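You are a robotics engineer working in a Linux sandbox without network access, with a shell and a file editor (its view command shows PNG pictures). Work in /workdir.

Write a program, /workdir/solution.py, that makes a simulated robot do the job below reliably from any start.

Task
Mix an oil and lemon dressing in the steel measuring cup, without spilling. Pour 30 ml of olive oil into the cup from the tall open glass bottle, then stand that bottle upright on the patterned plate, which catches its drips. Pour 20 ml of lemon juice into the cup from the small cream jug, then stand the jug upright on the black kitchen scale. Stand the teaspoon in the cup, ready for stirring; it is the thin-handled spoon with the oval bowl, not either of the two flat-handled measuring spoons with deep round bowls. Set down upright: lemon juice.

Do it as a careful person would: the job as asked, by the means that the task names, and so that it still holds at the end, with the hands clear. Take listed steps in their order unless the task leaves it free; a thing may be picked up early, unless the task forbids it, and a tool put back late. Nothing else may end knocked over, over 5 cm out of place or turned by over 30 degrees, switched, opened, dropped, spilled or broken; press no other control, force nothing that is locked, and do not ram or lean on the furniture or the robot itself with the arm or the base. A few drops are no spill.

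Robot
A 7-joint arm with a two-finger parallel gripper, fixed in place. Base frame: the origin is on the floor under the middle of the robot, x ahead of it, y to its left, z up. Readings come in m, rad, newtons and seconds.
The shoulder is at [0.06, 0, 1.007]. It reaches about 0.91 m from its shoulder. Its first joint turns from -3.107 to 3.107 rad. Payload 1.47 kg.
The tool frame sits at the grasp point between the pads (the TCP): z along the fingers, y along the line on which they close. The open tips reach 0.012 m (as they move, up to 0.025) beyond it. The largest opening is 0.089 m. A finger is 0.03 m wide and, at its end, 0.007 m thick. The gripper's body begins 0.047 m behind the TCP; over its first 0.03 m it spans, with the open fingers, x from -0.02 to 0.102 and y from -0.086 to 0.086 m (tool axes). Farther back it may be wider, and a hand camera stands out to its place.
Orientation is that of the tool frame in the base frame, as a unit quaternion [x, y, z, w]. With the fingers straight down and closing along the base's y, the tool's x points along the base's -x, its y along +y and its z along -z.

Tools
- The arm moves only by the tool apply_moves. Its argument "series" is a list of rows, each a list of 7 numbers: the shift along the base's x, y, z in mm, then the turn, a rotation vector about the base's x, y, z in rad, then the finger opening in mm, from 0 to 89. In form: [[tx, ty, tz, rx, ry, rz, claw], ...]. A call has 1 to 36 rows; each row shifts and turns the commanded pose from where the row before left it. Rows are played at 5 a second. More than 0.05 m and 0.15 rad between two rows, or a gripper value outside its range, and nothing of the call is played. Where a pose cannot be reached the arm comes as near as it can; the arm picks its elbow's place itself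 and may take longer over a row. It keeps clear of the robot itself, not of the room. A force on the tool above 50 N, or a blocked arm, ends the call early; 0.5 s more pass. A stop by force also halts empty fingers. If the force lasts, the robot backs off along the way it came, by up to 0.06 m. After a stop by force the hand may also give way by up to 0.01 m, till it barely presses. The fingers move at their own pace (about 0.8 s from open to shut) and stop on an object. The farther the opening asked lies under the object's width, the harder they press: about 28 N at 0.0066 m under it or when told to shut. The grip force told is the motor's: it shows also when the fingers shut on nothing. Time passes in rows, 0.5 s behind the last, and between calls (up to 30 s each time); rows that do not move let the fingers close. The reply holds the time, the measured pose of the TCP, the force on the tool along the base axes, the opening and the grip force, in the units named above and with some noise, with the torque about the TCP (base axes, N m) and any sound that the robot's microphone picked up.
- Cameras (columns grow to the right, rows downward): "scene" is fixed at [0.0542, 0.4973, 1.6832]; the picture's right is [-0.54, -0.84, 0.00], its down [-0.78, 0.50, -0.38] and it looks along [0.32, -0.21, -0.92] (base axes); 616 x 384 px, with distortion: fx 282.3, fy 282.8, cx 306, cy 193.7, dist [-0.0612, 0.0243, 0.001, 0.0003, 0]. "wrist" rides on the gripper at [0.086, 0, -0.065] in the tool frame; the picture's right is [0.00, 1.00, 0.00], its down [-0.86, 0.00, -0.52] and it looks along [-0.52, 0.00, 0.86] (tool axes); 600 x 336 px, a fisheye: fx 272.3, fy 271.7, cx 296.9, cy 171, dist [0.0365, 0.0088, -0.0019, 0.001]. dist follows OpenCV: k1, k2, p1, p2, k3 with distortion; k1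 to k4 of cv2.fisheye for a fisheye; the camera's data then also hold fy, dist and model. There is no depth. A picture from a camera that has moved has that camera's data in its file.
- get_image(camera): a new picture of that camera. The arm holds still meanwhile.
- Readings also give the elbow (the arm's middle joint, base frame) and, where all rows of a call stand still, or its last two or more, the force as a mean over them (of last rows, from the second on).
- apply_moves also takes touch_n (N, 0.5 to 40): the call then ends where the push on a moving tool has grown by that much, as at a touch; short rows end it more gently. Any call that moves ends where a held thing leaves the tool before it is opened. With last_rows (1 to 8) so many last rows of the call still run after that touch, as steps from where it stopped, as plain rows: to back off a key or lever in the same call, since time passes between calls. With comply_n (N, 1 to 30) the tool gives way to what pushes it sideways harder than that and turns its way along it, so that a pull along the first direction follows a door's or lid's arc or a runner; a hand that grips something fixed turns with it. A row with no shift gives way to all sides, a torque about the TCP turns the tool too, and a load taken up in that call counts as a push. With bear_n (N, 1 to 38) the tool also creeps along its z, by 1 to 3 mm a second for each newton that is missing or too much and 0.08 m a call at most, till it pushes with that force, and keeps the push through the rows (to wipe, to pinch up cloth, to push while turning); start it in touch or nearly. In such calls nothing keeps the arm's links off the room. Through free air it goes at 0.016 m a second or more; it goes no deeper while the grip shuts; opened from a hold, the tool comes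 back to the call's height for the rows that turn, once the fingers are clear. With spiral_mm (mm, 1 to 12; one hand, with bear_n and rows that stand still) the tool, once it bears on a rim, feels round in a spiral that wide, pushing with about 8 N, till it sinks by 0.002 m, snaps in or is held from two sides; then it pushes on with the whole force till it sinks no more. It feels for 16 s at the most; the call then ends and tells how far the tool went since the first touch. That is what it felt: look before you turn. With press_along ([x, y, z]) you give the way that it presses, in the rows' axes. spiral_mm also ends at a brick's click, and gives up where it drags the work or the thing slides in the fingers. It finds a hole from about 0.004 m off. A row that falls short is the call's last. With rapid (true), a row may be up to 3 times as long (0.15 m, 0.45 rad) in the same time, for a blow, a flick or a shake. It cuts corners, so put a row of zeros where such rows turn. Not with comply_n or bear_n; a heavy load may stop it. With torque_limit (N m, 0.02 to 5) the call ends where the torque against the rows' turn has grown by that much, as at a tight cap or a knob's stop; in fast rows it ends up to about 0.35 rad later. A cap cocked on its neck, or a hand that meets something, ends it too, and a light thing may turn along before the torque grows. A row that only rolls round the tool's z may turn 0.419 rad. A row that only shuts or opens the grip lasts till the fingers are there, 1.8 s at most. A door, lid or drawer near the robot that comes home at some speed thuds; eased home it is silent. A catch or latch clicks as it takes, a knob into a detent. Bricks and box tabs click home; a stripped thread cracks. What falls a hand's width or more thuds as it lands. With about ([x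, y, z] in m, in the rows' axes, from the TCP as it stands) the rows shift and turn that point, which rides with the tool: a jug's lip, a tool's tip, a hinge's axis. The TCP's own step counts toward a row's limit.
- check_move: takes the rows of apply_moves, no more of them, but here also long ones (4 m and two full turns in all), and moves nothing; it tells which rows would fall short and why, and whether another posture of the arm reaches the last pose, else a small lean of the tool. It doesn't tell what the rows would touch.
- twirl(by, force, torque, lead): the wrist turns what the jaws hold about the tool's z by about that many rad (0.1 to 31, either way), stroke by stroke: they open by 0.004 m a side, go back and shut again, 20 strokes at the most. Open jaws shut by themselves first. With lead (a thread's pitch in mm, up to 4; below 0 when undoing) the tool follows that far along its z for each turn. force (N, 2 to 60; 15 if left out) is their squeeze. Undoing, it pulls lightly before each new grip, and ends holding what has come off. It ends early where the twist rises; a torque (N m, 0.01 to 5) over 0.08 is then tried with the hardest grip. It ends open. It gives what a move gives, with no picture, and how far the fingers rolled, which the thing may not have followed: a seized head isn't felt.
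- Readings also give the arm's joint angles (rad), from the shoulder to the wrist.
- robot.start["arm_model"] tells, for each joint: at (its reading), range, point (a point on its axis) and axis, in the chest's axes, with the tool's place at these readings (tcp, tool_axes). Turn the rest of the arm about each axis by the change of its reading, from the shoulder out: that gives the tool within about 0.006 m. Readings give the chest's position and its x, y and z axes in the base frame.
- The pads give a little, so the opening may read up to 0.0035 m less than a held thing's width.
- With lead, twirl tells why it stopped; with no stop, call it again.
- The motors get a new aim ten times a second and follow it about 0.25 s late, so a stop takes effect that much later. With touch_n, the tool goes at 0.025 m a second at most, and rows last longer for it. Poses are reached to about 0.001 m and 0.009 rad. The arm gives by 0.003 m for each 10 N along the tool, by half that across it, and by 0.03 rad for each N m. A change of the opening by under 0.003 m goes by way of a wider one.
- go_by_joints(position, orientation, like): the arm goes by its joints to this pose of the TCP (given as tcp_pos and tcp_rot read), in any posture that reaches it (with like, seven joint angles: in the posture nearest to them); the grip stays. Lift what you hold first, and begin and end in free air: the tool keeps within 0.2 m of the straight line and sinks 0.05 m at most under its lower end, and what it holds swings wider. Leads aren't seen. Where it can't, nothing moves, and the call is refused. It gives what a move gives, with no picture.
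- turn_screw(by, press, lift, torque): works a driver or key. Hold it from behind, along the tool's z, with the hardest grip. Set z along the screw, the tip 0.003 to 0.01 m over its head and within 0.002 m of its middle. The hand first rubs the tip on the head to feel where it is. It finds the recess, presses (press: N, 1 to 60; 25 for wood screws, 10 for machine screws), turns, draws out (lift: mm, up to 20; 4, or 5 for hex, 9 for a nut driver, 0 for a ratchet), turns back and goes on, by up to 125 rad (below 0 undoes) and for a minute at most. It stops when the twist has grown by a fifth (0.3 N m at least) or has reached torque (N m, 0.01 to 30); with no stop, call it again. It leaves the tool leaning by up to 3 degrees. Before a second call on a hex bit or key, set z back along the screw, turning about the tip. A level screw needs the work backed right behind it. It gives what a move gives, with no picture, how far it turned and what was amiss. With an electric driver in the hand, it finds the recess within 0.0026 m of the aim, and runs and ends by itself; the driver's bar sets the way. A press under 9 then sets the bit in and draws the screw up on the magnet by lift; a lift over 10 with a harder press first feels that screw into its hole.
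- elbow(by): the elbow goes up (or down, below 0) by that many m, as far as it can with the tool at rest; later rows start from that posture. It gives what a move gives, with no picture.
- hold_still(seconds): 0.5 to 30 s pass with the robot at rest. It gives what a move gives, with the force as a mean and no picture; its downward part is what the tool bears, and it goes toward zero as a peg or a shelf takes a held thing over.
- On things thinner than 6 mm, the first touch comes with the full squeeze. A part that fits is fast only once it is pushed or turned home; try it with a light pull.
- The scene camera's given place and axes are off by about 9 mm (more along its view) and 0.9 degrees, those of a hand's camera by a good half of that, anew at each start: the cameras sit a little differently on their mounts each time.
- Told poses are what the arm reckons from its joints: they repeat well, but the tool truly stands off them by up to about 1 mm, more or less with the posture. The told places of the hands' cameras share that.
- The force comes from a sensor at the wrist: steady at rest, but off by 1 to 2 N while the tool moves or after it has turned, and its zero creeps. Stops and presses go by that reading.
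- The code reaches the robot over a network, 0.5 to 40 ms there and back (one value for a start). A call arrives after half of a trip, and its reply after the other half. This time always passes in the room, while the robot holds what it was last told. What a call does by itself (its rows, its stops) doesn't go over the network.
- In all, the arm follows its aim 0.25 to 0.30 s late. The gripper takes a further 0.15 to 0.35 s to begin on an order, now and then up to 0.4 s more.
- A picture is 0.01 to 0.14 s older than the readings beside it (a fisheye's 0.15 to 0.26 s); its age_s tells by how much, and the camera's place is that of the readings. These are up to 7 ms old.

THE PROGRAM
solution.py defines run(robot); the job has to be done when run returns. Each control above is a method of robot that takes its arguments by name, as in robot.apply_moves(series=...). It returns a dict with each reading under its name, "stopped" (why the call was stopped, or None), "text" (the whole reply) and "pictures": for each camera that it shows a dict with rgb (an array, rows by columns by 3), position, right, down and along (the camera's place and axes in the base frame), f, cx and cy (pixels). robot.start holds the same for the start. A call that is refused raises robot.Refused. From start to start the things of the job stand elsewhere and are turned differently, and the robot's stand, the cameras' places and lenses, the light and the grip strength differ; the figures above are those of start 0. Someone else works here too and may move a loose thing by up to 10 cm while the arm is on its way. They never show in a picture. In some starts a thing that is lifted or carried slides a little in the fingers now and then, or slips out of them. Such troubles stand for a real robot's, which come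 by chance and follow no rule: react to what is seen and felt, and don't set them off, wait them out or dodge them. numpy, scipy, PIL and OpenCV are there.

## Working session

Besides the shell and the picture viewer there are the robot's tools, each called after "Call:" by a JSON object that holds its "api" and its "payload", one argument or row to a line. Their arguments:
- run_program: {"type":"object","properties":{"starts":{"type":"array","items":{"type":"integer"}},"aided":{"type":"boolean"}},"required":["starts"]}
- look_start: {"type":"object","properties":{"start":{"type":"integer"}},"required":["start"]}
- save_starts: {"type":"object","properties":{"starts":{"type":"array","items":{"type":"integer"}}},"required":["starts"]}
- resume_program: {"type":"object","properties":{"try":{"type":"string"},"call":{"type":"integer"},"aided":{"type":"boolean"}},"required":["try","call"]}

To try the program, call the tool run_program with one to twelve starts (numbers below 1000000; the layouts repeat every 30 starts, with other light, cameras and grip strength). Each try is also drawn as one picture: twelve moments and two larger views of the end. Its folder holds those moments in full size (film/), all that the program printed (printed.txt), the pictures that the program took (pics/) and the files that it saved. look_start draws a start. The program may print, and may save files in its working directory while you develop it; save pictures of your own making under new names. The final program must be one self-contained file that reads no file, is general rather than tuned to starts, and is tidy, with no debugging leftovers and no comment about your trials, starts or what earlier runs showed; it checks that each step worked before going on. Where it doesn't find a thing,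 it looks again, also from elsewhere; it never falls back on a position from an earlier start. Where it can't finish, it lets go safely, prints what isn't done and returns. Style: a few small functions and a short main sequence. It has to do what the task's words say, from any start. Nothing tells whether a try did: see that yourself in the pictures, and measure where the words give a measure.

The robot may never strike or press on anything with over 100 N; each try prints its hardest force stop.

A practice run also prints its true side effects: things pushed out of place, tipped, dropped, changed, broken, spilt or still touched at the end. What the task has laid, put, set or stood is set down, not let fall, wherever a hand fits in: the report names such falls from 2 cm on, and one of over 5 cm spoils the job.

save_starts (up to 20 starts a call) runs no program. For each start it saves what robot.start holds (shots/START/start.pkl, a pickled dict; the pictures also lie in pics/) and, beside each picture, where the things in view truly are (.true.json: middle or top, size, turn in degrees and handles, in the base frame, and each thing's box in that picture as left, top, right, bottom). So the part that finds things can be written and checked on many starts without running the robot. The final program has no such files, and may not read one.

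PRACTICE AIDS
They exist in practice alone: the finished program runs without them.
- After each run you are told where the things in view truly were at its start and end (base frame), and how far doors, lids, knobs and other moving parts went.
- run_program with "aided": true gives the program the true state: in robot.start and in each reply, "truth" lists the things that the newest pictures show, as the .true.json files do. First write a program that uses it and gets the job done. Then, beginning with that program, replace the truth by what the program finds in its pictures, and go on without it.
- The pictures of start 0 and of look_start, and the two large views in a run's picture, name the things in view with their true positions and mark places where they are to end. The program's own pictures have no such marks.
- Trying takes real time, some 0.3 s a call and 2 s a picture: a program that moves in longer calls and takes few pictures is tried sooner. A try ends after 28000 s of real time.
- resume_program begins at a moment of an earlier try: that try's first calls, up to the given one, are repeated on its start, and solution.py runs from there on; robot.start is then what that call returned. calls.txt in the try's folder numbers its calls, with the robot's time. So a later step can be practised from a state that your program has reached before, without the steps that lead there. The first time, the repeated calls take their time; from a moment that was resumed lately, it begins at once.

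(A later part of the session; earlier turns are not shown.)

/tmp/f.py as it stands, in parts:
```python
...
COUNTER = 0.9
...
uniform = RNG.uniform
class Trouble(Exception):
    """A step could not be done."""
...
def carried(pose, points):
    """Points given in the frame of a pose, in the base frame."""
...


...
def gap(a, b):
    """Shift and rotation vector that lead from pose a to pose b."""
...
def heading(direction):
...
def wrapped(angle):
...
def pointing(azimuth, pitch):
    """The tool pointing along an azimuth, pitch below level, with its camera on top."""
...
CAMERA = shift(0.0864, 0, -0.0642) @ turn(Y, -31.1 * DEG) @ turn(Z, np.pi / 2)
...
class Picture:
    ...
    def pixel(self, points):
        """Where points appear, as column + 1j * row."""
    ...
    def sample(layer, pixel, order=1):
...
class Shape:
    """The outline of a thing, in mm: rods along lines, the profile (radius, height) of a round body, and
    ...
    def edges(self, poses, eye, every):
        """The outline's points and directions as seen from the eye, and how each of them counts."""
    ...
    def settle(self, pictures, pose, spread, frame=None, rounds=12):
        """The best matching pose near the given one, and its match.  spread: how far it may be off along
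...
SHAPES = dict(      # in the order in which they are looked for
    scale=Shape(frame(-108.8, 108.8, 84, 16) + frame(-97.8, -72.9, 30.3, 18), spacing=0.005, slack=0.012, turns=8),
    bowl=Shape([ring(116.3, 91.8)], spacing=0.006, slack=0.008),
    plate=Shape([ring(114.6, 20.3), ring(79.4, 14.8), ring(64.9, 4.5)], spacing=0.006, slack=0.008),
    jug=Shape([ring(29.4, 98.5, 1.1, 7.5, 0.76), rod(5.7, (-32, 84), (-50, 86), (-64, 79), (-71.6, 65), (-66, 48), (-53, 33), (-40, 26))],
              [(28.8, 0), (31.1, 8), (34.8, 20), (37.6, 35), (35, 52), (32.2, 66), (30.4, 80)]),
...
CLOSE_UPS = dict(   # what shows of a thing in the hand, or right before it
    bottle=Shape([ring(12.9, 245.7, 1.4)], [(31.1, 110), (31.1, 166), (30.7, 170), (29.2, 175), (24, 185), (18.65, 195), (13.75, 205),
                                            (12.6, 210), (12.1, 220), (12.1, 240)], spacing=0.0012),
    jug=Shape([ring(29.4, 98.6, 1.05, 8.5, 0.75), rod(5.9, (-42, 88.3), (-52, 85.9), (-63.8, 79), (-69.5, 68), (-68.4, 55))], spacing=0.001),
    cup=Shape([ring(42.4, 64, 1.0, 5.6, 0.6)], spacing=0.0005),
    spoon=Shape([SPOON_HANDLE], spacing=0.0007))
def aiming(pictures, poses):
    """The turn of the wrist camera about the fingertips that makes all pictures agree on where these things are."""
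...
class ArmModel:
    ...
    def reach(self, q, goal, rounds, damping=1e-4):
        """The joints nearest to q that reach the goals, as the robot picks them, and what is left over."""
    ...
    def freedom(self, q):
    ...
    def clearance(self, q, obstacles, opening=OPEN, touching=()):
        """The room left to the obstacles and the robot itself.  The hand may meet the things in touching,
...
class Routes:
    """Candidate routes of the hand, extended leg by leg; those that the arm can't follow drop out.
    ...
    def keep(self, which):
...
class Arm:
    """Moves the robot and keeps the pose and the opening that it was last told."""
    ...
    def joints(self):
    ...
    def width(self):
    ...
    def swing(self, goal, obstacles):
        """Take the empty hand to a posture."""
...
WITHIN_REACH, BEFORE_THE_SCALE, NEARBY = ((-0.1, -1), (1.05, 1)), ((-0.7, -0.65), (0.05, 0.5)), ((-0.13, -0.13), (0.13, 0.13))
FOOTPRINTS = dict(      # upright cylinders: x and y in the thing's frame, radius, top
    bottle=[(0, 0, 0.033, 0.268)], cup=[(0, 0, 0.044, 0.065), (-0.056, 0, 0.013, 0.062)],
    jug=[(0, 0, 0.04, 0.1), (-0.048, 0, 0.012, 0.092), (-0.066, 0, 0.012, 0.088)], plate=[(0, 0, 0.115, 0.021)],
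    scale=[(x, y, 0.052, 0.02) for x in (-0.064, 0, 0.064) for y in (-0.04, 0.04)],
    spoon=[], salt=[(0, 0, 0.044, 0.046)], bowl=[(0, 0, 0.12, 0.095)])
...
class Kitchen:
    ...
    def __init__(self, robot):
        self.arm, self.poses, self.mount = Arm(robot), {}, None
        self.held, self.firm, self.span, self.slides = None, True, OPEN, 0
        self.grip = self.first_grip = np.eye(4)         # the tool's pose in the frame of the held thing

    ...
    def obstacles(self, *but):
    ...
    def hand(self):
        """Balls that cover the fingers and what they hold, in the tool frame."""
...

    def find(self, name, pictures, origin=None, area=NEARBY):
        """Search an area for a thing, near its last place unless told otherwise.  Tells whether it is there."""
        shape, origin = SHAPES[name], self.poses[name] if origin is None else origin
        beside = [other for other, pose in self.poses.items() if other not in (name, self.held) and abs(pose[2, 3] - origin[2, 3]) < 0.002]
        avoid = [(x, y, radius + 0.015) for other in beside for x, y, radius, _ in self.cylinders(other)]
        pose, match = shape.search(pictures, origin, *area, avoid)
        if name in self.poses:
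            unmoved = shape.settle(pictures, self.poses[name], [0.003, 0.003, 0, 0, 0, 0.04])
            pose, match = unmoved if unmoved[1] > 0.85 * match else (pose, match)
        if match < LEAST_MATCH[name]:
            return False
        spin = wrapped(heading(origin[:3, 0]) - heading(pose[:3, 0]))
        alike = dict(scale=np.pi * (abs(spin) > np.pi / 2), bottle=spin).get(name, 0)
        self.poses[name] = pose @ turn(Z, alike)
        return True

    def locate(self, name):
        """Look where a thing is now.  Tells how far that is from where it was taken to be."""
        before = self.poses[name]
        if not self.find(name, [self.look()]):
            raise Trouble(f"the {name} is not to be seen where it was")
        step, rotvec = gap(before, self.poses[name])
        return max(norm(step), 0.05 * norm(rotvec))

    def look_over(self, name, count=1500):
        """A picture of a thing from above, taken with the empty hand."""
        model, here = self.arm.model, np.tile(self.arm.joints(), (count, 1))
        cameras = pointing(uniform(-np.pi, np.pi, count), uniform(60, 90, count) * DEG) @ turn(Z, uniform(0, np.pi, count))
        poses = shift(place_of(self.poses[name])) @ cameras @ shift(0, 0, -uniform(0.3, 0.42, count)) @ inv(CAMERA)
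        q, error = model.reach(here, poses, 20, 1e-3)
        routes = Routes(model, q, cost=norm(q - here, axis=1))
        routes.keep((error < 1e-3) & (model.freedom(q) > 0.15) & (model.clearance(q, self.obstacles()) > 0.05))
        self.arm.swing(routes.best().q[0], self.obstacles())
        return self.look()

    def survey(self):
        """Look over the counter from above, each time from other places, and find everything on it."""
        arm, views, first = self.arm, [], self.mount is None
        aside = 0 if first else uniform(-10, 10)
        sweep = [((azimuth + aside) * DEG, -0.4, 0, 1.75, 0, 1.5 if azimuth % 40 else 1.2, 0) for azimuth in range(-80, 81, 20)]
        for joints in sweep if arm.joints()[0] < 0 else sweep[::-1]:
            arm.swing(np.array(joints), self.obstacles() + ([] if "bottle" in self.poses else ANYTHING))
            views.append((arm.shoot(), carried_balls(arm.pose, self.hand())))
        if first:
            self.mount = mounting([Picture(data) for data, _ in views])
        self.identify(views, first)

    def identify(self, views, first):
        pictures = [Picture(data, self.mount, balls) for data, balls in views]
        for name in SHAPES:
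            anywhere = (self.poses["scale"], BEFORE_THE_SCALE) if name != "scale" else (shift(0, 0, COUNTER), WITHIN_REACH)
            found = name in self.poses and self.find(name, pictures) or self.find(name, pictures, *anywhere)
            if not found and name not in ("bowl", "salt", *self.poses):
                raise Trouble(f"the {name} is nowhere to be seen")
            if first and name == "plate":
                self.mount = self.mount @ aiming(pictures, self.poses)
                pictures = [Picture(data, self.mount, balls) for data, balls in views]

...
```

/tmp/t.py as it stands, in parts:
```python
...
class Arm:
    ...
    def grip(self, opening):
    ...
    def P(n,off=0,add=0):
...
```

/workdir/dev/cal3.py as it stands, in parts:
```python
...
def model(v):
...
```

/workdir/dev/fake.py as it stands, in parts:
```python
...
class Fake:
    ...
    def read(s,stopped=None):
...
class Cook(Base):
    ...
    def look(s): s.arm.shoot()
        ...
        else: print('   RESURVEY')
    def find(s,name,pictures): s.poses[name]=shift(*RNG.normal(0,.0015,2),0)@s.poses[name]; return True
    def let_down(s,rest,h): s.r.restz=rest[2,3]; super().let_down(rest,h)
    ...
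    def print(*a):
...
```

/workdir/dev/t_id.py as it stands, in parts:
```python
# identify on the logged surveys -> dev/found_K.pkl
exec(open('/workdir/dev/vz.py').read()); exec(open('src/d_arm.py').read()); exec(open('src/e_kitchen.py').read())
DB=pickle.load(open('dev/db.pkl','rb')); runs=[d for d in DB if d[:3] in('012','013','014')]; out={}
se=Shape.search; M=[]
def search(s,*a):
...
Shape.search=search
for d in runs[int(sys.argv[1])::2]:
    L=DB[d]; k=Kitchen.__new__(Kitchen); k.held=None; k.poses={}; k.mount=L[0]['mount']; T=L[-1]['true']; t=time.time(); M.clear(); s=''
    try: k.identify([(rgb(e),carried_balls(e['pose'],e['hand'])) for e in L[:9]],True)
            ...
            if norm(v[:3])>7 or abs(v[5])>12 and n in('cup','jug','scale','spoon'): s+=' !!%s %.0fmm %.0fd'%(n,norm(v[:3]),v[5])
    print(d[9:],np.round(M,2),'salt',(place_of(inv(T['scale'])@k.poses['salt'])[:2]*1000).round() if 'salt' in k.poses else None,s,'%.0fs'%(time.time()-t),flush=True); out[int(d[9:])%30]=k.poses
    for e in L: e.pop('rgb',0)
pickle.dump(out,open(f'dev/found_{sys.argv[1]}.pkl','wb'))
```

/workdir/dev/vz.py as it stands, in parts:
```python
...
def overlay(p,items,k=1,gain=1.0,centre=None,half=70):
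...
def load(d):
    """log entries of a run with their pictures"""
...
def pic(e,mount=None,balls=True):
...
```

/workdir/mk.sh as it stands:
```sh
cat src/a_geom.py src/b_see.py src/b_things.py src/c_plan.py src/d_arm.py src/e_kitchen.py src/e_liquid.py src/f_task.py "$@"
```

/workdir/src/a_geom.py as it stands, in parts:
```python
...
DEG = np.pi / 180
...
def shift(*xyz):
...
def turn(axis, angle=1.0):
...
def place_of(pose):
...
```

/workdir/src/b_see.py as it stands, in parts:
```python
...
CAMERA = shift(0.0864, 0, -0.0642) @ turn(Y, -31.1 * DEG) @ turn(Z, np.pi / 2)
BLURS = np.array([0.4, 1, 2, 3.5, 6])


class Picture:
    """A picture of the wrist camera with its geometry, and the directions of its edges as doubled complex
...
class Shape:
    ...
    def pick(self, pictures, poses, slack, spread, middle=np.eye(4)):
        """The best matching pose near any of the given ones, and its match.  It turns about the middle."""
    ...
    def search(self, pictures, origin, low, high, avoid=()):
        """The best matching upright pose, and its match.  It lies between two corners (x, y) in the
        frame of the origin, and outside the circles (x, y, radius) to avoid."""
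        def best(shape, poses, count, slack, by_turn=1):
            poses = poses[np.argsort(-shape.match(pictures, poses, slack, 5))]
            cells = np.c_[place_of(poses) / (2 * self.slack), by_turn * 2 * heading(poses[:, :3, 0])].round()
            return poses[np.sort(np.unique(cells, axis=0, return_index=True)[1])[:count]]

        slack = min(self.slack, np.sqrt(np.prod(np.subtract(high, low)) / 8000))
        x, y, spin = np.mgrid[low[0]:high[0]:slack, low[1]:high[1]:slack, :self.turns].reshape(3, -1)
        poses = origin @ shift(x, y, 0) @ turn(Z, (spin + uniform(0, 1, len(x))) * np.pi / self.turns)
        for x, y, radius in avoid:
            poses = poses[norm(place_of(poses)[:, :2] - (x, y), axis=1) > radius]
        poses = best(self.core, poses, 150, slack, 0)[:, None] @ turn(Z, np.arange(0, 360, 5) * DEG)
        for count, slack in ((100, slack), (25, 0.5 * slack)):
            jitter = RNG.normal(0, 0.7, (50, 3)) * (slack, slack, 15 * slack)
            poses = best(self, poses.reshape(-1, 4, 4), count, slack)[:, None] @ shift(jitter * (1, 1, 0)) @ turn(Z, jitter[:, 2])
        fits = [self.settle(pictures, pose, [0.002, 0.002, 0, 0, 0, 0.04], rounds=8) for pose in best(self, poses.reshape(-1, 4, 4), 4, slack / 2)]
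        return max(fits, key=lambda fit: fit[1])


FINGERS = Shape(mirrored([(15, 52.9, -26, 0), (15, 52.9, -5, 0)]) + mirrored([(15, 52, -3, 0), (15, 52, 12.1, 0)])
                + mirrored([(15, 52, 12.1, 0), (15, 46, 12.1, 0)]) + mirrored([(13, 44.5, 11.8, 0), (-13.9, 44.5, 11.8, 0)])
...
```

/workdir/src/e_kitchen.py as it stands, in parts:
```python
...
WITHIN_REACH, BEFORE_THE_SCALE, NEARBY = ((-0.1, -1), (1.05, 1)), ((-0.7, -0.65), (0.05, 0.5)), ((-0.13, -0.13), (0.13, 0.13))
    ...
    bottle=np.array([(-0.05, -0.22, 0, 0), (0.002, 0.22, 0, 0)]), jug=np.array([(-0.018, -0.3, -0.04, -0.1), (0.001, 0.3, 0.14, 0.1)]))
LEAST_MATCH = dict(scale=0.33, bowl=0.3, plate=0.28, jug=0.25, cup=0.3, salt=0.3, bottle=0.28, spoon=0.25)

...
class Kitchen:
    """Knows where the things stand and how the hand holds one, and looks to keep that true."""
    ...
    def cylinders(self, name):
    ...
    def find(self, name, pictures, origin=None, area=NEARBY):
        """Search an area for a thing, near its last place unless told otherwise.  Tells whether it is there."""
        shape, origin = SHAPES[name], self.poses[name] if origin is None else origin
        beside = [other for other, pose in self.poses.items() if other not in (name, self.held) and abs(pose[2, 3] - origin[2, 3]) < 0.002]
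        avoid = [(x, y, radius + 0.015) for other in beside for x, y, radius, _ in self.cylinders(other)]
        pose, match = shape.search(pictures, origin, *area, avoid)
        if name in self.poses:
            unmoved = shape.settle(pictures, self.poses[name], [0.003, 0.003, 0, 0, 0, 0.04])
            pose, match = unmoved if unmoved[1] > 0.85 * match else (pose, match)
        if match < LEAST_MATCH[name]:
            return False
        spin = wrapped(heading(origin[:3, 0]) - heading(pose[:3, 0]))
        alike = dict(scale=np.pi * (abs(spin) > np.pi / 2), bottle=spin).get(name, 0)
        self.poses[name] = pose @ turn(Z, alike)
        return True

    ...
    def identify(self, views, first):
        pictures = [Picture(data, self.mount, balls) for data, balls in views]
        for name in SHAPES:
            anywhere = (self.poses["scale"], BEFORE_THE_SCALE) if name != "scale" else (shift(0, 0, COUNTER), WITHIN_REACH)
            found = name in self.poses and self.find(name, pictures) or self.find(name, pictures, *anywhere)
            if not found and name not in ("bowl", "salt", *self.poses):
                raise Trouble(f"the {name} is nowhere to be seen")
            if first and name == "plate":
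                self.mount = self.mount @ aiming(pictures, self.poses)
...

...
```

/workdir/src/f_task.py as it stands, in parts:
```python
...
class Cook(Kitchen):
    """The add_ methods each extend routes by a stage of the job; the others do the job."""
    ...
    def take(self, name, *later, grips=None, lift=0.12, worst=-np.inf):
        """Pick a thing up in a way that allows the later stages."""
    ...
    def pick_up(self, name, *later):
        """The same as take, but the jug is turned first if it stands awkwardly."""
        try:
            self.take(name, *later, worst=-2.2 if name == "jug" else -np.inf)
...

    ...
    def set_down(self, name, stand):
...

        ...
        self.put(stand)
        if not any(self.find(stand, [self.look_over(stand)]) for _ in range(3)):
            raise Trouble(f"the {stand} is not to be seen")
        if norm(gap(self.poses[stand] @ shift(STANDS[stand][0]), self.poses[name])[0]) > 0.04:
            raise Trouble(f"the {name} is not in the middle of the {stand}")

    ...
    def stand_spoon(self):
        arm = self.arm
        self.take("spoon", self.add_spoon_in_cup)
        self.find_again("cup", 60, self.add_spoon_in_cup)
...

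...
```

```bash
cd /workdir && cat > /tmp/d.py <<'E'
exec(open('/workdir/dev/vz.py').read())
DB=pickle.load(open('dev/db.pkl','rb')); F={**pickle.load(open('dev/found_0.pkl','rb')),**pickle.load(open('dev/found_1.pkl','rb'))}
rows=[]
for S,n in ((35,'spoon'),(22,'spoon'),(11,'jug'),(18,'jug')):
    d=[d for d in DB if d[:3] in('012','013','014') and int(d[9:])==S][0]; L=DB[d]; P=[pic(e) for e in L[:9]]; T=L[-1]['true'][n]; f=F[S%30][n]; ims=[]
    Q,m=SHAPES[n].settle(P,T,[.004,.004,0,0,0,.04]); print(S,n,'true',m,[round(SHAPES[n].settle([p],T,[.004,.004,0,0,0,.04])[1],2) for p in P],(place_of(inv(L[-1]['true']['scale'])@f)*1000).round())
    for pose in (Q,f):
        c=place_of(pose)+(n=='jug')*.05*Z; o=np.argsort([abs(p.pixel(c)-300-150j) for p in P])[:3]
        ims+=[overlay(P[k],[(SHAPES[n],pose,(0,255,0))] if k==o[0] else [],2,1.2,c,62) for k in o]
    rows.append(np.hstack(ims))
cv2.imwrite('v/s.png',np.vstack(rows))
E
python3 /tmp/d.py
```

```text
35 spoon true 0.21312254817615184 [np.float64(0.45), np.float64(0.52), np.float64(0.45), np.float64(0.36), np.float64(0.49), np.float64(0.39), np.float64(0.3), np.float64(0.06), np.float64(0.0)] [-48. 362.  -0.]
22 spoon true 0.274440193123935 [np.float64(0.5), np.float64(0.51), np.float64(0.5), np.float64(0.52), np.float64(0.54), np.float64(0.22), np.float64(-0.04), np.float64(0.19), np.float64(0.0)] [-19. 405.  -0.]
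11 jug true 0.5804850489463387 [np.float64(0.62), np.float64(0.63), np.float64(0.56), np.float64(0.56), np.float64(0.0), np.float64(0.0), np.float64(0.0), np.float64(0.0), np.float64(0.0)] [-400.  387.    0.]
18 jug true 0.49086174820881256 [np.float64(0.42), np.float64(0.47), np.float64(0.58), np.float64(0.62), np.float64(0.53), np.float64(0.51), np.float64(0.0), np.float64(0.0), np.float64(0.0)] [-588.  323.    0.]
```

View /workdir/v/s.png

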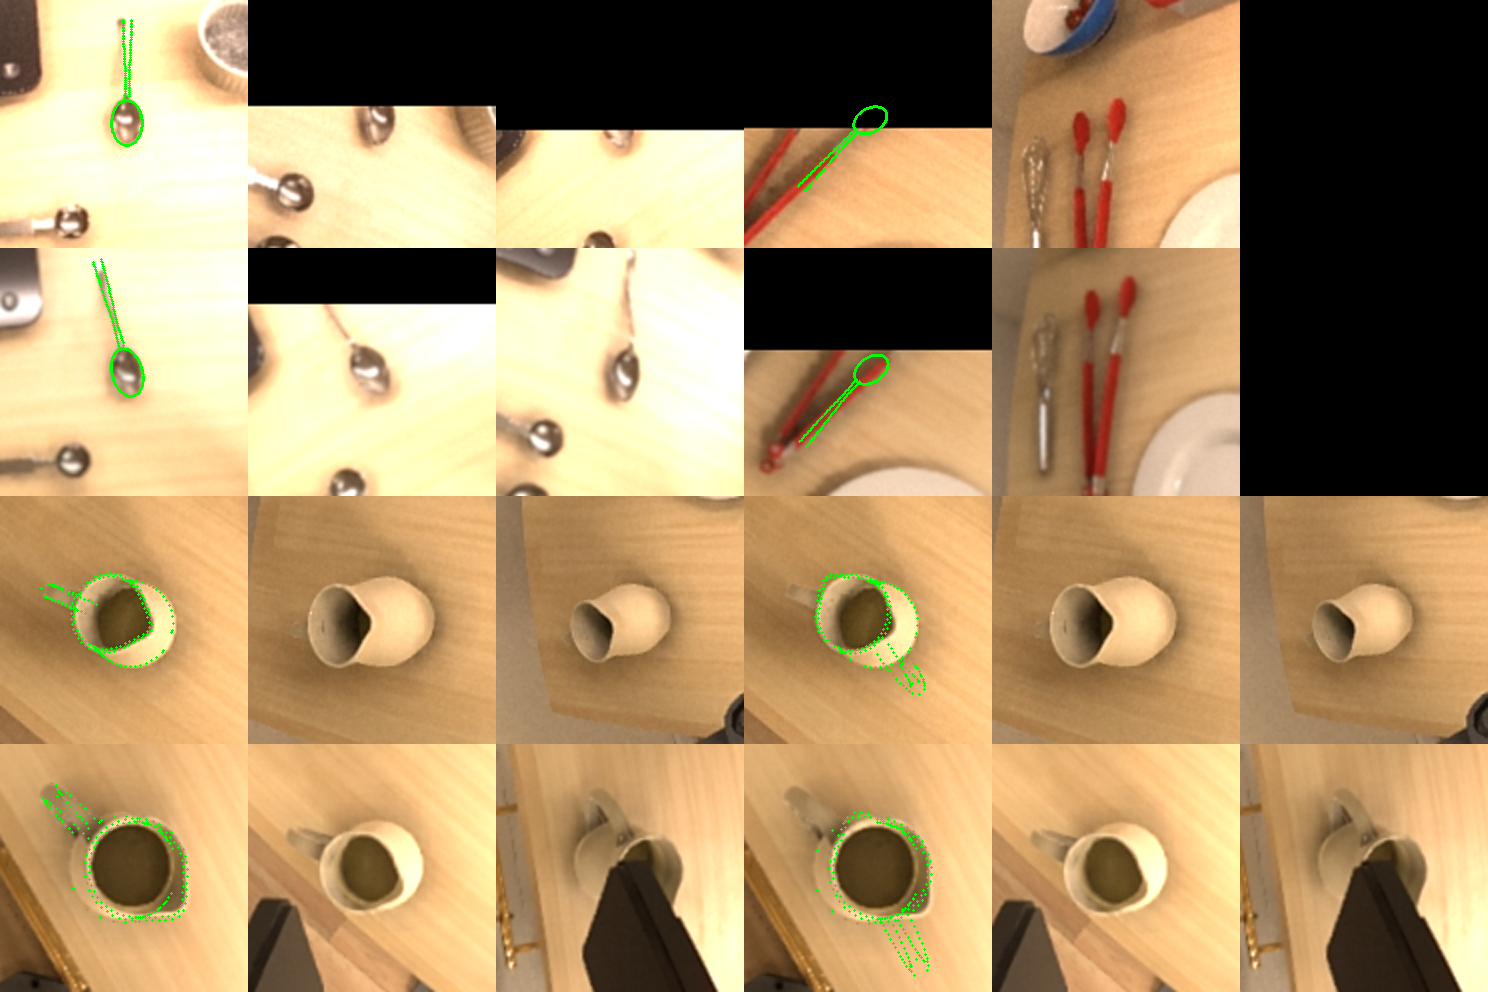

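```bash
cd /workdir && python3 - <<'E'
s=open('src/b_see.py').read()
a=s.index('        fits = [self.settle(pictures, pose, [0.002'); b=s.index('FINGERS = ')
s=s[:a]+'''        poses = [self.settle(pictures, pose, UPRIGHT, rounds=8)[0] for pose in best(self, poses.reshape(-1, 4, 4), 6, slack / 2)]
        pose = max(poses, key=lambda pose: self.trust(pictures, pose))
        pose, _ = self.pick(pictures, pose @ turn(Z, np.arange(0, 360, 12) * DEG), 0.001, UPRIGHT)
        return pose, self.trust(pictures, pose)

    def trust(self, pictures, pose):
        """The mean match of an upright pose in its three best pictures, which need not quite agree on it."""
        pictures = sorted(pictures, key=lambda picture: -self.match([picture], pose[None], 0.002)[0])[:3]
        return np.mean([self.settle([picture], pose, UPRIGHT, rounds=7)[1] for picture in pictures])


'''+s[b:]
s=s.replace("BLURS = np.array([0.4, 1, 2, 3.5, 6])\n","BLURS = np.array([0.4, 1, 2, 3.5, 6])\nUPRIGHT = [0.0025, 0.0025, 0, 0, 0, 0.05]       # how far a first guess at a standing thing may be off\n")
open('src/b_see.py','w').write(s)
s=open('src/e_kitchen.py').read()
s=s.replace('''            unmoved = shape.settle(pictures, self.poses[name], [0.003, 0.003, 0, 0, 0, 0.04])
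            pose, match = unmoved if unmoved[1] > 0.85 * match else (pose, match)
        if match < LEAST_MATCH[name]:
''','''            unmoved, _ = shape.settle(pictures, self.poses[name], UPRIGHT)
            pose = unmoved if shape.trust(pictures, unmoved) > 0.88 * match else pose
        if match < LEAST_MATCH:
''')
s=s.replace("LEAST_MATCH = dict(scale=0.33, bowl=0.3, plate=0.28, jug=0.25, cup=0.3, salt=0.3, bottle=0.28, spoon=0.25)","LEAST_MATCH = 0.33")
s=s.replace('''                pictures = [Picture(data, self.mount, balls) for data, balls in views]

''','''                pictures = [Picture(data, self.mount, balls) for data, balls in views]
                self.poses = {name: SHAPES[name].settle(pictures, pose, UPRIGHT)[0] for name, pose in self.poses.items()}

''')
open('src/e_kitchen.py','w').write(s)
s=open('dev/t_id.py').read()
s=s.replace("    print(d[9:],","    if 'spoon' in k.poses: P=[pic(e,k.mount) for e in L[:9]]; s+=' false spoon %.2f'%se(SHAPES['spoon'],P,k.poses['scale'],*BEFORE_THE_SCALE,[(x,y,r+.015) for o in k.poses for x,y,r,_ in k.cylinders(o)]+[(*T['spoon'][:2,3],.06)])[1]; P=0\n    print(d[9:],")
s=s.replace("runs[int(sys.argv[1])::2]","[d for d in runs if len(sys.argv)<3 or d[9:] in sys.argv[2].split(',')][int(sys.argv[1])::2]").replace("pickle.dump(out","if len(sys.argv)<3: pickle.dump(out")
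open('dev/t_id.py','w').write(s)
E
export OMP_NUM_THREADS=1; S=35,22,11,18,25,37,24,13,20,10,12,15; (python3 dev/t_id.py 0 $S > /tmp/a.txt 2>&1 & python3 dev/t_id.py 1 $S > /tmp/b.txt 2>&1; wait); cat /tmp/a.txt /tmp/b.txt | cut -c1-150
```

```text
10 [0.8  0.66 0.67 0.59 0.64 0.59 0.8  0.46] salt [ -80. -189.]  !!spoon 626mm -109d false spoon 0.46 75s
35 [0.74 0.68 0.63 0.62 0.62 0.59 0.62 0.5 ] salt [ -81. -271.]  false spoon 0.41 72s
12 [0.78 0.7  0.64 0.68 0.65 0.55 0.56 0.56] salt [ -80. -164.]  false spoon 0.37 77s
15 [0.74 0.68 0.6  0.65 0.64 0.61 0.47 0.48] salt [ -79. -159.]  false spoon 0.44 81s
20 [0.77 0.69 0.63 0.71 0.56 0.64 0.63 0.71] salt [ -86. -148.]  !!scale 9mm -1d !!plate 8mm -176d false spoon 0.39 75s
24 [0.67 0.6  0.57 0.62 0.52 0.56 0.64 0.55] salt [ -83. -169.]  !!scale 17mm -0d false spoon 0.45 73s
11 [0.82 0.75 0.64 0.63 0.65 0.6  0.65 0.65] salt [ -32. -238.]  !!jug 2mm 149d false spoon 0.56 77s
37 [0.69 0.45 0.62 0.59 0.54 0.44 0.75 0.38] salt [ -84. -278.]  false spoon 0.38 73s
13 [0.72 0.59 0.57 0.66 0.7  0.6  0.68 0.57] salt [ -83. -149.]  false spoon 0.48 78s
18 [0.68 0.73 0.71 0.62 0.65 0.6  0.67 0.44] salt [-144. -239.]  !!jug 1mm 155d false spoon 0.37 80s
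22 [0.8  0.76 0.66 0.59 0.63 0.5  0.73 0.39] salt [  39. -237.]  !!jug 3mm 149d !!spoon 579mm 170d false spoon 0.39 78s
25 [0.76 0.61 0.58 0.59 0.5  0.57 0.36 0.66] salt [   1. -236.]  false spoon 0.34 74s
```

```bash
cd /workdir && cat > dev/t_sp.py <<'E'
exec(open('/workdir/dev/vz.py').read()); exec(open('src/d_arm.py').read()); exec(open('src/e_kitchen.py').read())
DB=pickle.load(open('dev/db.pkl','rb')); F={**pickle.load(open('dev/found_0.pkl','rb')),**pickle.load(open('dev/found_1.pkl','rb'))}
tr=Shape.trust
for S in map(int,sys.argv[1].split(',')):
    d=[d for d in DB if d[:3] in('012','013','014') and int(d[9:])==S][0]; L=DB[d]; T=L[-1]['true']; k=Kitchen.__new__(Kitchen); k.poses=F[S%30]
    P=[pic(e) for e in L[:9]]; m=L[0]['mount']@aiming(P,{n:k.poses[n] for n in('scale','bowl','plate')}); P=[pic(e,m) for e in L[:9]]; out=''
    av=[(x,y,r+.015) for o in k.poses for x,y,r,_ in k.cylinders(o)]+[(*T['spoon'][:2,3],.06)]; E0=[p.edges for p in P]
    for w in (0,1):
        if w:
            for p in P: b=ndimage.gaussian_filter(p.edges[0],7); p.edges=[e-b*p.shown for e in p.edges[:3]]+p.edges[3:]
        sp=SHAPES['spoon']; Shape.trust=lambda s,P,q:s.match(P,q[None],.001)[0]
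        q,_=sp.settle(P,T['spoon'],[.004,.004,0,0,0,.04]); f,_=sp.search(P,k.poses['scale'],*BEFORE_THE_SCALE,av)
        out+=' || sp joint %.2f/%.2f soft %.2f/%.2f top3 %.2f/%.2f'%(*sp.match(P,np.array([q,f])),*sp.match(P,np.array([q,f]),.003),tr(sp,P,q),tr(sp,P,f))
        j=SHAPES['jug']; q,a=j.settle(P,T['jug'],UPRIGHT); out+=' jug %.2f/%.2f'%(a,j.pick(P,q@turn(Z,np.arange(40,320,6)*DEG),.001,UPRIGHT)[1])
    print(S,out,flush=True)
    for e in L: e.pop('rgb',0)
E
export OMP_NUM_THREADS=1; (python3 dev/t_sp.py 35,22,11,18,25,37 > /tmp/a.txt 2>&1 & python3 dev/t_sp.py 24,13,20,10,12,15 > /tmp/b.txt 2>&1; wait); cat /tmp/a.txt /tmp/b.txt
```

```text
35  || sp joint 0.28/0.30 soft 0.24/0.28 top3 0.48/0.36 jug 0.56/0.44 || sp joint 0.19/0.26 soft 0.16/0.21 top3 0.36/0.40 jug 0.44/0.34
22  || sp joint 0.25/0.30 soft 0.22/0.28 top3 0.51/0.39 jug 0.54/0.56 || sp joint 0.14/0.13 soft 0.10/0.10 top3 0.38/0.24 jug 0.43/0.41
11  || sp joint 0.39/0.37 soft 0.32/0.34 top3 0.65/0.55 jug 0.59/0.59 || sp joint 0.26/0.15 soft 0.20/0.13 top3 0.45/0.19 jug 0.51/0.47
18  || sp joint 0.31/0.28 soft 0.27/0.25 top3 0.46/0.36 jug 0.50/0.52 || sp joint 0.19/0.16 soft 0.16/0.14 top3 0.32/0.35 jug 0.38/0.37
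25  || sp joint 0.46/0.21 soft 0.37/0.21 top3 0.66/0.35 jug 0.50/0.39 || sp joint 0.33/0.15 soft 0.24/0.11 top3 0.46/0.17 jug 0.37/0.29
37  || sp joint 0.29/0.26 soft 0.22/0.19 top3 0.41/0.28 jug 0.39/0.31 || sp joint 0.15/0.12 soft 0.11/0.07 top3 0.28/0.14 jug 0.29/0.22
24  || sp joint 0.38/0.29 soft 0.32/0.28 top3 0.55/0.42 jug 0.54/0.46 || sp joint 0.25/0.14 soft 0.20/0.12 top3 0.42/0.19 jug 0.40/0.34
13  || sp joint 0.33/0.32 soft 0.28/0.29 top3 0.57/0.47 jug 0.58/0.47 || sp joint 0.18/0.13 soft 0.15/0.11 top3 0.36/0.22 jug 0.45/0.36
20  || sp joint 0.47/0.28 soft 0.42/0.24 top3 0.71/0.24 jug 0.62/0.52 || sp joint 0.29/0.26 soft 0.24/0.21 top3 0.47/0.38 jug 0.47/0.38
10  || sp joint 0.33/0.28 soft 0.28/0.26 top3 0.45/0.46 jug 0.50/0.44 || sp joint 0.17/0.14 soft 0.15/0.11 top3 0.32/0.22 jug 0.37/0.31
12  || sp joint 0.48/0.33 soft 0.39/0.29 top3 0.56/0.37 jug 0.48/0.37 || sp joint 0.28/0.15 soft 0.21/0.11 top3 0.39/0.25 jug 0.35/0.27
15  || sp joint 0.36/0.33 soft 0.29/0.29 top3 0.48/0.29 jug 0.53/0.41 || sp joint 0.25/0.18 soft 0.19/0.14 top3 0.35/0.15 jug 0.40/0.31
```

```bash
cd /workdir && cat > /tmp/d.py <<'E'
exec(open('/workdir/dev/vz.py').read()); exec(open('src/d_arm.py').read()); exec(open('src/e_kitchen.py').read())
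DB=pickle.load(open('dev/db.pkl','rb')); F={**pickle.load(open('dev/found_0.pkl','rb')),**pickle.load(open('dev/found_1.pkl','rb'))}
ims=[]
for S in map(int,sys.argv[1].split(',')):
    d=[d for d in DB if d[:3] in('012','013','014') and int(d[9:])==S][0]; L=DB[d]; T=L[-1]['true']; k=Kitchen.__new__(Kitchen); k.poses=F[S%30]
    P=[pic(e) for e in L[:9]]; av=[(x,y,r+.015) for o in k.poses for x,y,r,_ in k.cylinders(o)]+[(*T['spoon'][:2,3],.06)]; sp=SHAPES['spoon']
    f,m=sp.search(P,k.poses['scale'],*BEFORE_THE_SCALE,av); p=max(P,key=lambda p:sp.match([p],f[None],.002)[0]); print(S,round(m,2),(place_of(inv(T['scale'])@f)*1000).round())
    ims+=[overlay(p,x,2,1,place_of(f@shift(-.04,0,0)),62) for x in ([(sp,f,(0,255,0))],[])]
    for e in L: e.pop('rgb',0)
cv2.imwrite('/tmp/%s.png'%sys.argv[2],np.hstack(ims))
E
export OMP_NUM_THREADS=1; (python3 /tmp/d.py 11,13,10 a & python3 /tmp/d.py 24,15,20 b; wait); python3 -c "
import cv2,numpy as np; cv2.imwrite('v/s.png',np.vstack([cv2.imread('/tmp/%s.png'%k) for k in 'ab']))"
```

```text
24 0.44 [-137.  471.   -0.]
15 0.3 [-34. 441.   0.]
20 0.36 [-282.  504.    0.]
11 0.55 [-89. 409.   0.]
13 0.47 [-581.    5.    0.]
10 0.46 [-603.  125.   -0.]
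```

View /workdir/v/s.png

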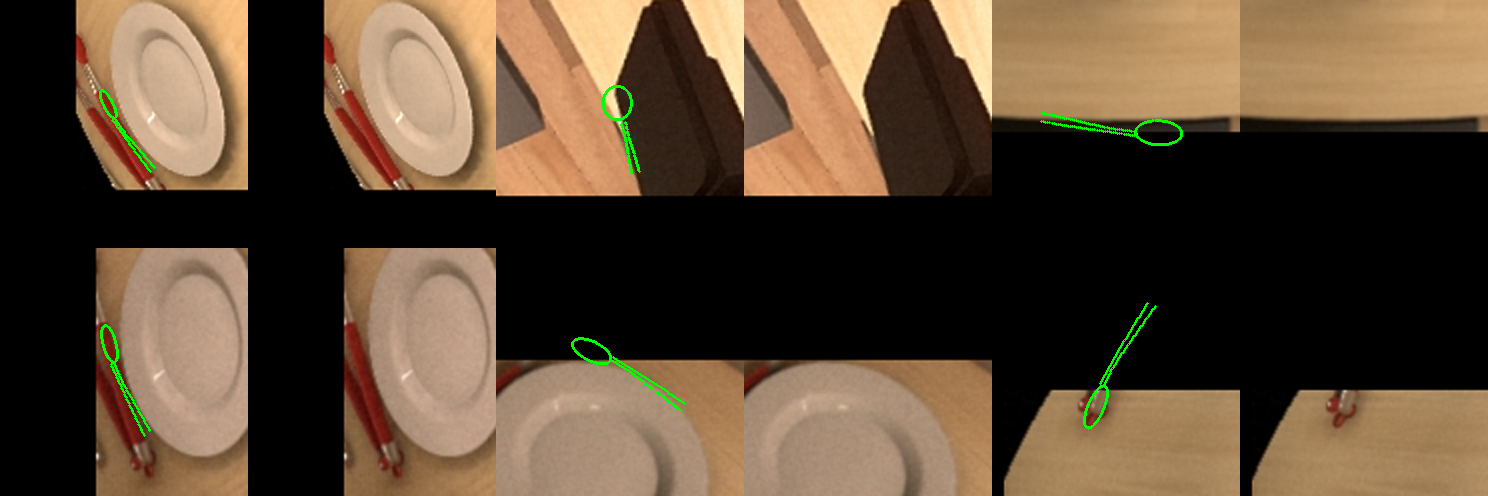

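```bash
cd /workdir && python3 - <<'E'
s=open('src/b_see.py').read()
a=s.index('    def trust'); b=s.index('FINGERS = ')
s=s[:a]+'''    def trust(self, pictures, pose):
        """The mean match of an upright pose in the three pictures that show most of it, which need not
        quite agree on its place."""
        def hidden(picture):
            pixel = picture.pixel(carried(pose, self.rods[:, :3]))
            return norm(place_of(pose) - picture.position) - picture.sample(picture.shown, pixel, 0).mean()

        return np.mean([self.settle([picture], pose, UPRIGHT, rounds=7)[1] for picture in sorted(pictures, key=hidden)[:3]])


'''+s[b:]
s=s.replace("pose = max(poses, key=lambda pose: self.trust(pictures, pose))","pose = max(poses, key=lambda pose: self.trust(pictures, pose) + self.match(pictures, pose[None])[0])")
open('src/b_see.py','w').write(s)
s=open('src/e_kitchen.py').read()
a=s.index('    def find('); b=s.index('    def locate')
s=s[:a]+'''    def find(self, name, pictures, origin=None, area=NEARBY):
        """Search an area for a thing, near its last place unless told otherwise.  Tells whether it is there."""
        shape, last = SHAPES[name], self.poses[name] if origin is None else origin
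        beside = [other for other, pose in self.poses.items() if other not in (name, self.held) and abs(pose[2, 3] - last[2, 3]) < 0.002]
        avoid = [(x, y, radius + 0.015) for other in beside for x, y, radius, _ in self.cylinders(other)]
        pose, match = shape.search(pictures, last, *area, avoid + self.ruled_out[name])
        if origin is None:
            unmoved, _ = shape.settle(pictures, last, UPRIGHT)
            pose = unmoved if shape.trust(pictures, unmoved) > 0.88 * match else pose
        if match < (0.42 if name == "spoon" and len(pictures) == 1 else 0.3):
            return False
        spin = wrapped(heading(last[:3, 0]) - heading(pose[:3, 0]))
        self.poses[name] = pose @ turn(Z, dict(scale=np.pi * (abs(spin) > np.pi / 2), bottle=spin).get(name, 0))
        return True

'''+s[b:]
s=s.replace("LEAST_MATCH = 0.33\n","")
s=s.replace("self.arm, self.poses, self.mount = Arm(robot), {}, None\n","self.arm, self.mount = Arm(robot), None\n        self.poses, self.ruled_out = {}, {name: [] for name in SHAPES}\n")
s=s.replace('''    def survey(self):''','''    def confirm(self, name):
        """Look at a thing from close above.  If it is not there, the next survey looks elsewhere."""
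        if not any(self.find(name, [self.look_over(name)], self.poses[name]) for _ in range(2)):
            self.ruled_out[name] = self.ruled_out[name][-1:] + [(*place_of(self.poses[name])[:2], 0.07)]
            raise Trouble(f"the {name} is not where it seemed to be")

    def survey(self):''')
s=s.replace("found = name in self.poses and self.find(name, pictures) or self.find(name, pictures, *anywhere)","known = name in self.poses and name != \"spoon\" and not self.ruled_out[name]\n            found = known and self.find(name, pictures) or self.find(name, pictures, *anywhere)")
s=s.replace("routes = Routes(model, q, cost=norm(q - here, axis=1))","routes = Routes(model, q, cost=np.abs(norm(q - here, axis=1) - 0.5))")
open('src/e_kitchen.py','w').write(s)
s=open('src/f_task.py').read()
s=s.replace('''        if not any(self.find(stand, [self.look_over(stand)]) for _ in range(3)):
            raise Trouble(f"the {stand} is not to be seen")
''','''        self.confirm(stand)
''')
s=s.replace('''        """The same as take, but the jug is turned first if it stands awkwardly."""
''','''        """Make sure of a thing and take it.  The jug is turned first if it stands awkwardly."""
        self.confirm(name)
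''')
s=s.replace('self.take("spoon", self.add_spoon_in_cup)','self.pick_up("spoon", self.add_spoon_in_cup)')
open('src/f_task.py','w').write(s)
s=open('dev/t_id.py').read().replace("k.poses={};","k.poses={}; k.ruled_out={n:[] for n in SHAPES};"); open('dev/t_id.py','w').write(s)
s=open('dev/fake.py').read().replace("def find(s,name,pictures):","def find(s,name,pictures,o=None):"); open('dev/fake.py','w').write(s)
E
cat > dev/log.py <<'E'


import pickle, traceback
np.set_printoptions(precision=4, suppress=True, linewidth=170)
def truth_poses(truth):
    T={x['name']:x for x in truth}; out={}
    for key,n,off,add in (('bottle','olive oil bottle',0,0),('cup','steel measuring cup',0.015,0),('jug','lemon juice jug',-0.019,np.pi),('plate','salad plate',0,0),('scale','kitchen scale pan',0,np.pi/2),('spoon','teaspoon',0.0477,0),('salt','salt dish',0,0)):
        if n in T:
            t=T[n]; c=t.get('centre',t.get('top')); z=t['foot_top_z'][0] if 'foot_top_z' in t and key!='scale' else COUNTER
            out[key]=shift(c[0],c[1],z)@turn(Z,t['yaw']*DEG)@shift(off,0,0)@turn(Z,add)@shift(-0.0177*(key=='scale'),0,0)
    if 'kitchen scale' in T and 'scale' not in out:
        t=T['kitchen scale']; out['scale']=shift(*t['centre'][:2],COUNTER)@turn(Z,t['yaw']*DEG+np.pi/2)
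    return out
LOG=[]; NOTES=[]; TRUE={}; C=[]
def where(k=2): return '/'.join(f.name for f in traceback.extract_stack()[:-k] if f.filename==traceback.extract_stack()[-1].filename and f.name not in('run','run0','<lambda>','<module>','attempt','look','<genexpr>','wrapper'))
def note(*a): NOTES.append('%3d %5.0f '%(len(LOG)-1,C[0].arm.reading['clock'])+' '.join(('%.2f'%x if isinstance(x,float) else str(x)) for x in a))
def wrap(cls,name,after):
    f=getattr(cls,name)
    def wrapper(s,*a,**k):
        r=f(s,*a,**k)
        try: after(s,r,*a,**k)
        except Exception: NOTES.append(traceback.format_exc()[-200:])
        return r
    setattr(cls,name,wrapper)
def on_shoot(a,p):
    c=C[0]; r=a.reading; new=truth_poses(r.get('truth') or [])
    for n,P in new.items():
        if n in TRUE and n!=c.held and TRUE[n] is not None and norm(place_of(P)-place_of(TRUE[n]))>0.004: note('TRUTH moved',n,(1000*(place_of(P)-place_of(TRUE[n]))).round())
    TRUE.update(new)
    if c.held: TRUE[c.held]=None
    LOG.append(dict({k:v for k,v in p.items() if k!='rgb'},cam='wrist',tag=where(3),truth=r.get('truth'),true={k:v for k,v in TRUE.items() if v is not None},poses=dict(c.poses),held=c.held,grip=c.grip,first_grip=c.first_grip,hand=c.hand(),pose=a.pose,mount=c.mount,read={k:v for k,v in r.items() if k not in('pictures','truth','arm_model')}))
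wrap(Arm,'shoot',on_shoot)
M=[0,0]
wrap(Shape,'search',lambda s,r,*a:M.__setitem__(0,r[1]))
def on_pick(s,r,*a):
    M[1]=r[1]
    if s is CLOSE_UPS['spoon']: note('spoon in cup',float(r[1]))
wrap(Shape,'pick',on_pick)
def on_find(c,r,name,*a):
    e=''
    if TRUE.get(name) is not None and name in c.poses: st,rv=gap(TRUE[name],c.poses[name]); e='err %.0fmm'%(1000*norm(st[:2]))+(' %.0fd'%(rv[2]/DEG) if name in('jug','cup','spoon') else '')
    note('find',where(3)[-26:],name,float(M[0]),'' if r else 'NOT FOUND',e)
wrap(Kitchen,'find',on_find)
G=[None]
def on_hold(c,r,p):
    if c.grip is not G[0] and c.grip is not c.first_grip or not c.firm or M[1]<.42: note('hold',c.held,float(M[1]),'firm' if c.firm else 'LOOSE','dz %.0f'%(1000*(c.grip[2,3]-c.first_grip[2,3])),(gap(c.first_grip,c.grip)[1]/DEG).round(1),'w %.1f'%(1000*c.arm.width()))
    G[0]=c.grip
wrap(Kitchen,'check_hold',on_hold)
wrap(Liquid,'tare',lambda l,r,h,y:(note('tare',l.vessel,float(h*1000),'y',float(y)),LOG[-1].update(tare=(h,y),cup=C[0].poses['cup'])))
def on_account(l,r,pour,slid,h=0,y=0):
    note('pour %.2f %.2fs'%pour,'slid'*bool(slid),'h',float(h*1000),'y',float(y),'-> %.1f+-%.1f onset %.2f+-%.2f tau %.1f'%(l.poured.mean(),l.poured.std(),l.onsets.mean(),l.onsets.std(),l.times.mean())); LOG[-1].update(pour=pour,level=(h,y),est=l.poured.mean(),cup=C[0].poses['cup'])
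wrap(Liquid,'account',on_account)
wrap(Arm,'play',lambda a,r,*x,**k:r and note('stop',where(3)[-30:],r[:40],np.round(a.reading['ft_force'],1)))
wrap(Cook,'__init__',lambda c,r,robot:(C.append(c),TRUE.update(truth_poses(robot.start.get('truth') or []))))
T0=Trouble.__init__
def tinit(s,*a):
    T0(s,*a); w=where(2)
    if not w.endswith('keep'): note('TROUBLE',w[-50:],*a)
Trouble.__init__=tinit
def display(c):
    place=c.poses['scale']@shift(-0.085,0,0); c.poses['display']=place; FOOTPRINTS['display']=[]; model=c.arm.model; n=3000; here=np.tile(c.arm.joints(),(n,1))
    try:
        poses=place@pointing(uniform(-.9,.9,n),uniform(50,85,n)*DEG)@turn(Z,uniform(0,np.pi,n))@shift(0,0,-uniform(.2,.32,n))@inv(CAMERA); q,err=model.reach(here,poses,20,1e-3)
        r=Routes(model,q,cost=norm(q-here,axis=1)); r.keep((err<1e-3)&(model.freedom(q)>.15)&(model.clearance(q,c.obstacles())>.04)); c.arm.swing(r.best().q[0],c.obstacles()); c.look()
    except Trouble: note('no display view')
    del c.poses['display']
run0=run
def run(robot):
    try: run0(robot)
    except Exception: print(traceback.format_exc()[-600:])
    finally: pickle.dump(LOG,open('log.pkl','wb')); open('notes.txt','w').write('\n'.join(NOTES)+'\n')
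E
cat > dev/weigh.py <<'E'
sd0=Cook.set_down
def set_down(c,name,stand):
    if name=='bottle' and c.held: sd0(c,name,'scale'); display(c)
    sd0(c,name,stand)
    if name=='jug': display(c)
Cook.set_down=set_down
p0=Cook.pour
def pour(c,liquid,stand):
    if liquid.vessel=='bottle' and not hasattr(c,'weighed') and abs(heading(c.poses['scale'][:3,0]))<.2: c.weighed=1; sd0(c,'bottle','scale'); display(c)
    p0(c,liquid,'scale')
Cook.pour=pour
E
sh mk.sh dev/fake.py > /tmp/f.py; export OMP_NUM_THREADS=1; (python3 dev/t_id.py 0 35,22,11,37,13,10,24,15 > /tmp/a.txt 2>&1 & timeout 400 python3 /tmp/f.py 27 6 17 10 9 29 > /tmp/b.txt 2>&1; wait); cat /tmp/a.txt /tmp/b.txt | grep -v '^{'
```

```text
10 [0.8  0.66 0.66 0.51 0.64 0.53 0.39 0.44] salt [ -80. -190.]  false spoon 0.34 76s
35 [0.74 0.64 0.62 0.63 0.62 0.54 0.53 0.46] salt [ -81. -271.]  false spoon 0.41 76s
13 [0.66 0.62 0.59 0.6  0.64 0.59 0.52 0.56] salt [ -83. -149.]  false spoon 0.39 80s
22 [0.78 0.76 0.64 0.57 0.62 0.5  0.61 0.39] salt [  40. -237.]  !!jug 3mm 147d !!spoon 579mm 170d false spoon 0.39 72s
   PLAN FAIL pick_up/take [('poise', 636), ('pour', 168), ('unpoise', 1), ('to_rest', 1500)]
   TURN
END 27 robot 307 s, 159 calls, 60 pics, cpu 53 31.4 20.4 190/55 217/58
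END 6 robot 263 s, 134 calls, 52 pics, cpu 40 29.9 19.4 198/56 217/60
Trouble: the arm has no clear way.
   RESURVEY
   PLAN FAIL pick_up/take [('poise', 525), ('pour', 195), ('unpoise', 1), ('to_rest', 1500)]
   TURN
END 17 robot 309 s, 156 calls, 67 pics, cpu 48 30.7 17.8 221/53 195/56
   PLAN FAIL pick_up/take [('lift', 2), ('to_cup', 1500), ('poise', 207), ('pour', 155)]
   TURN
    pick_up/take free 0.40 cost 2.77
END 10 robot 290 s, 147 calls, 58 pics, cpu 49 29.3 17.1 204/56 214/60
    pick_up/take free 0.20 cost 3.00
   TURN
END 9 robot 296 s, 149 calls, 60 pics, cpu 48 31.2 18.9 207/55 202/60
   PLAN FAIL pick_up/take [('before', 137), ('grasp', 3), ('before', 100), ('grasp', 4)]
   TURN
END 29 robot 286 s, 144 calls, 58 pics, cpu 45 29.2 19.3 206/59 210/57
```

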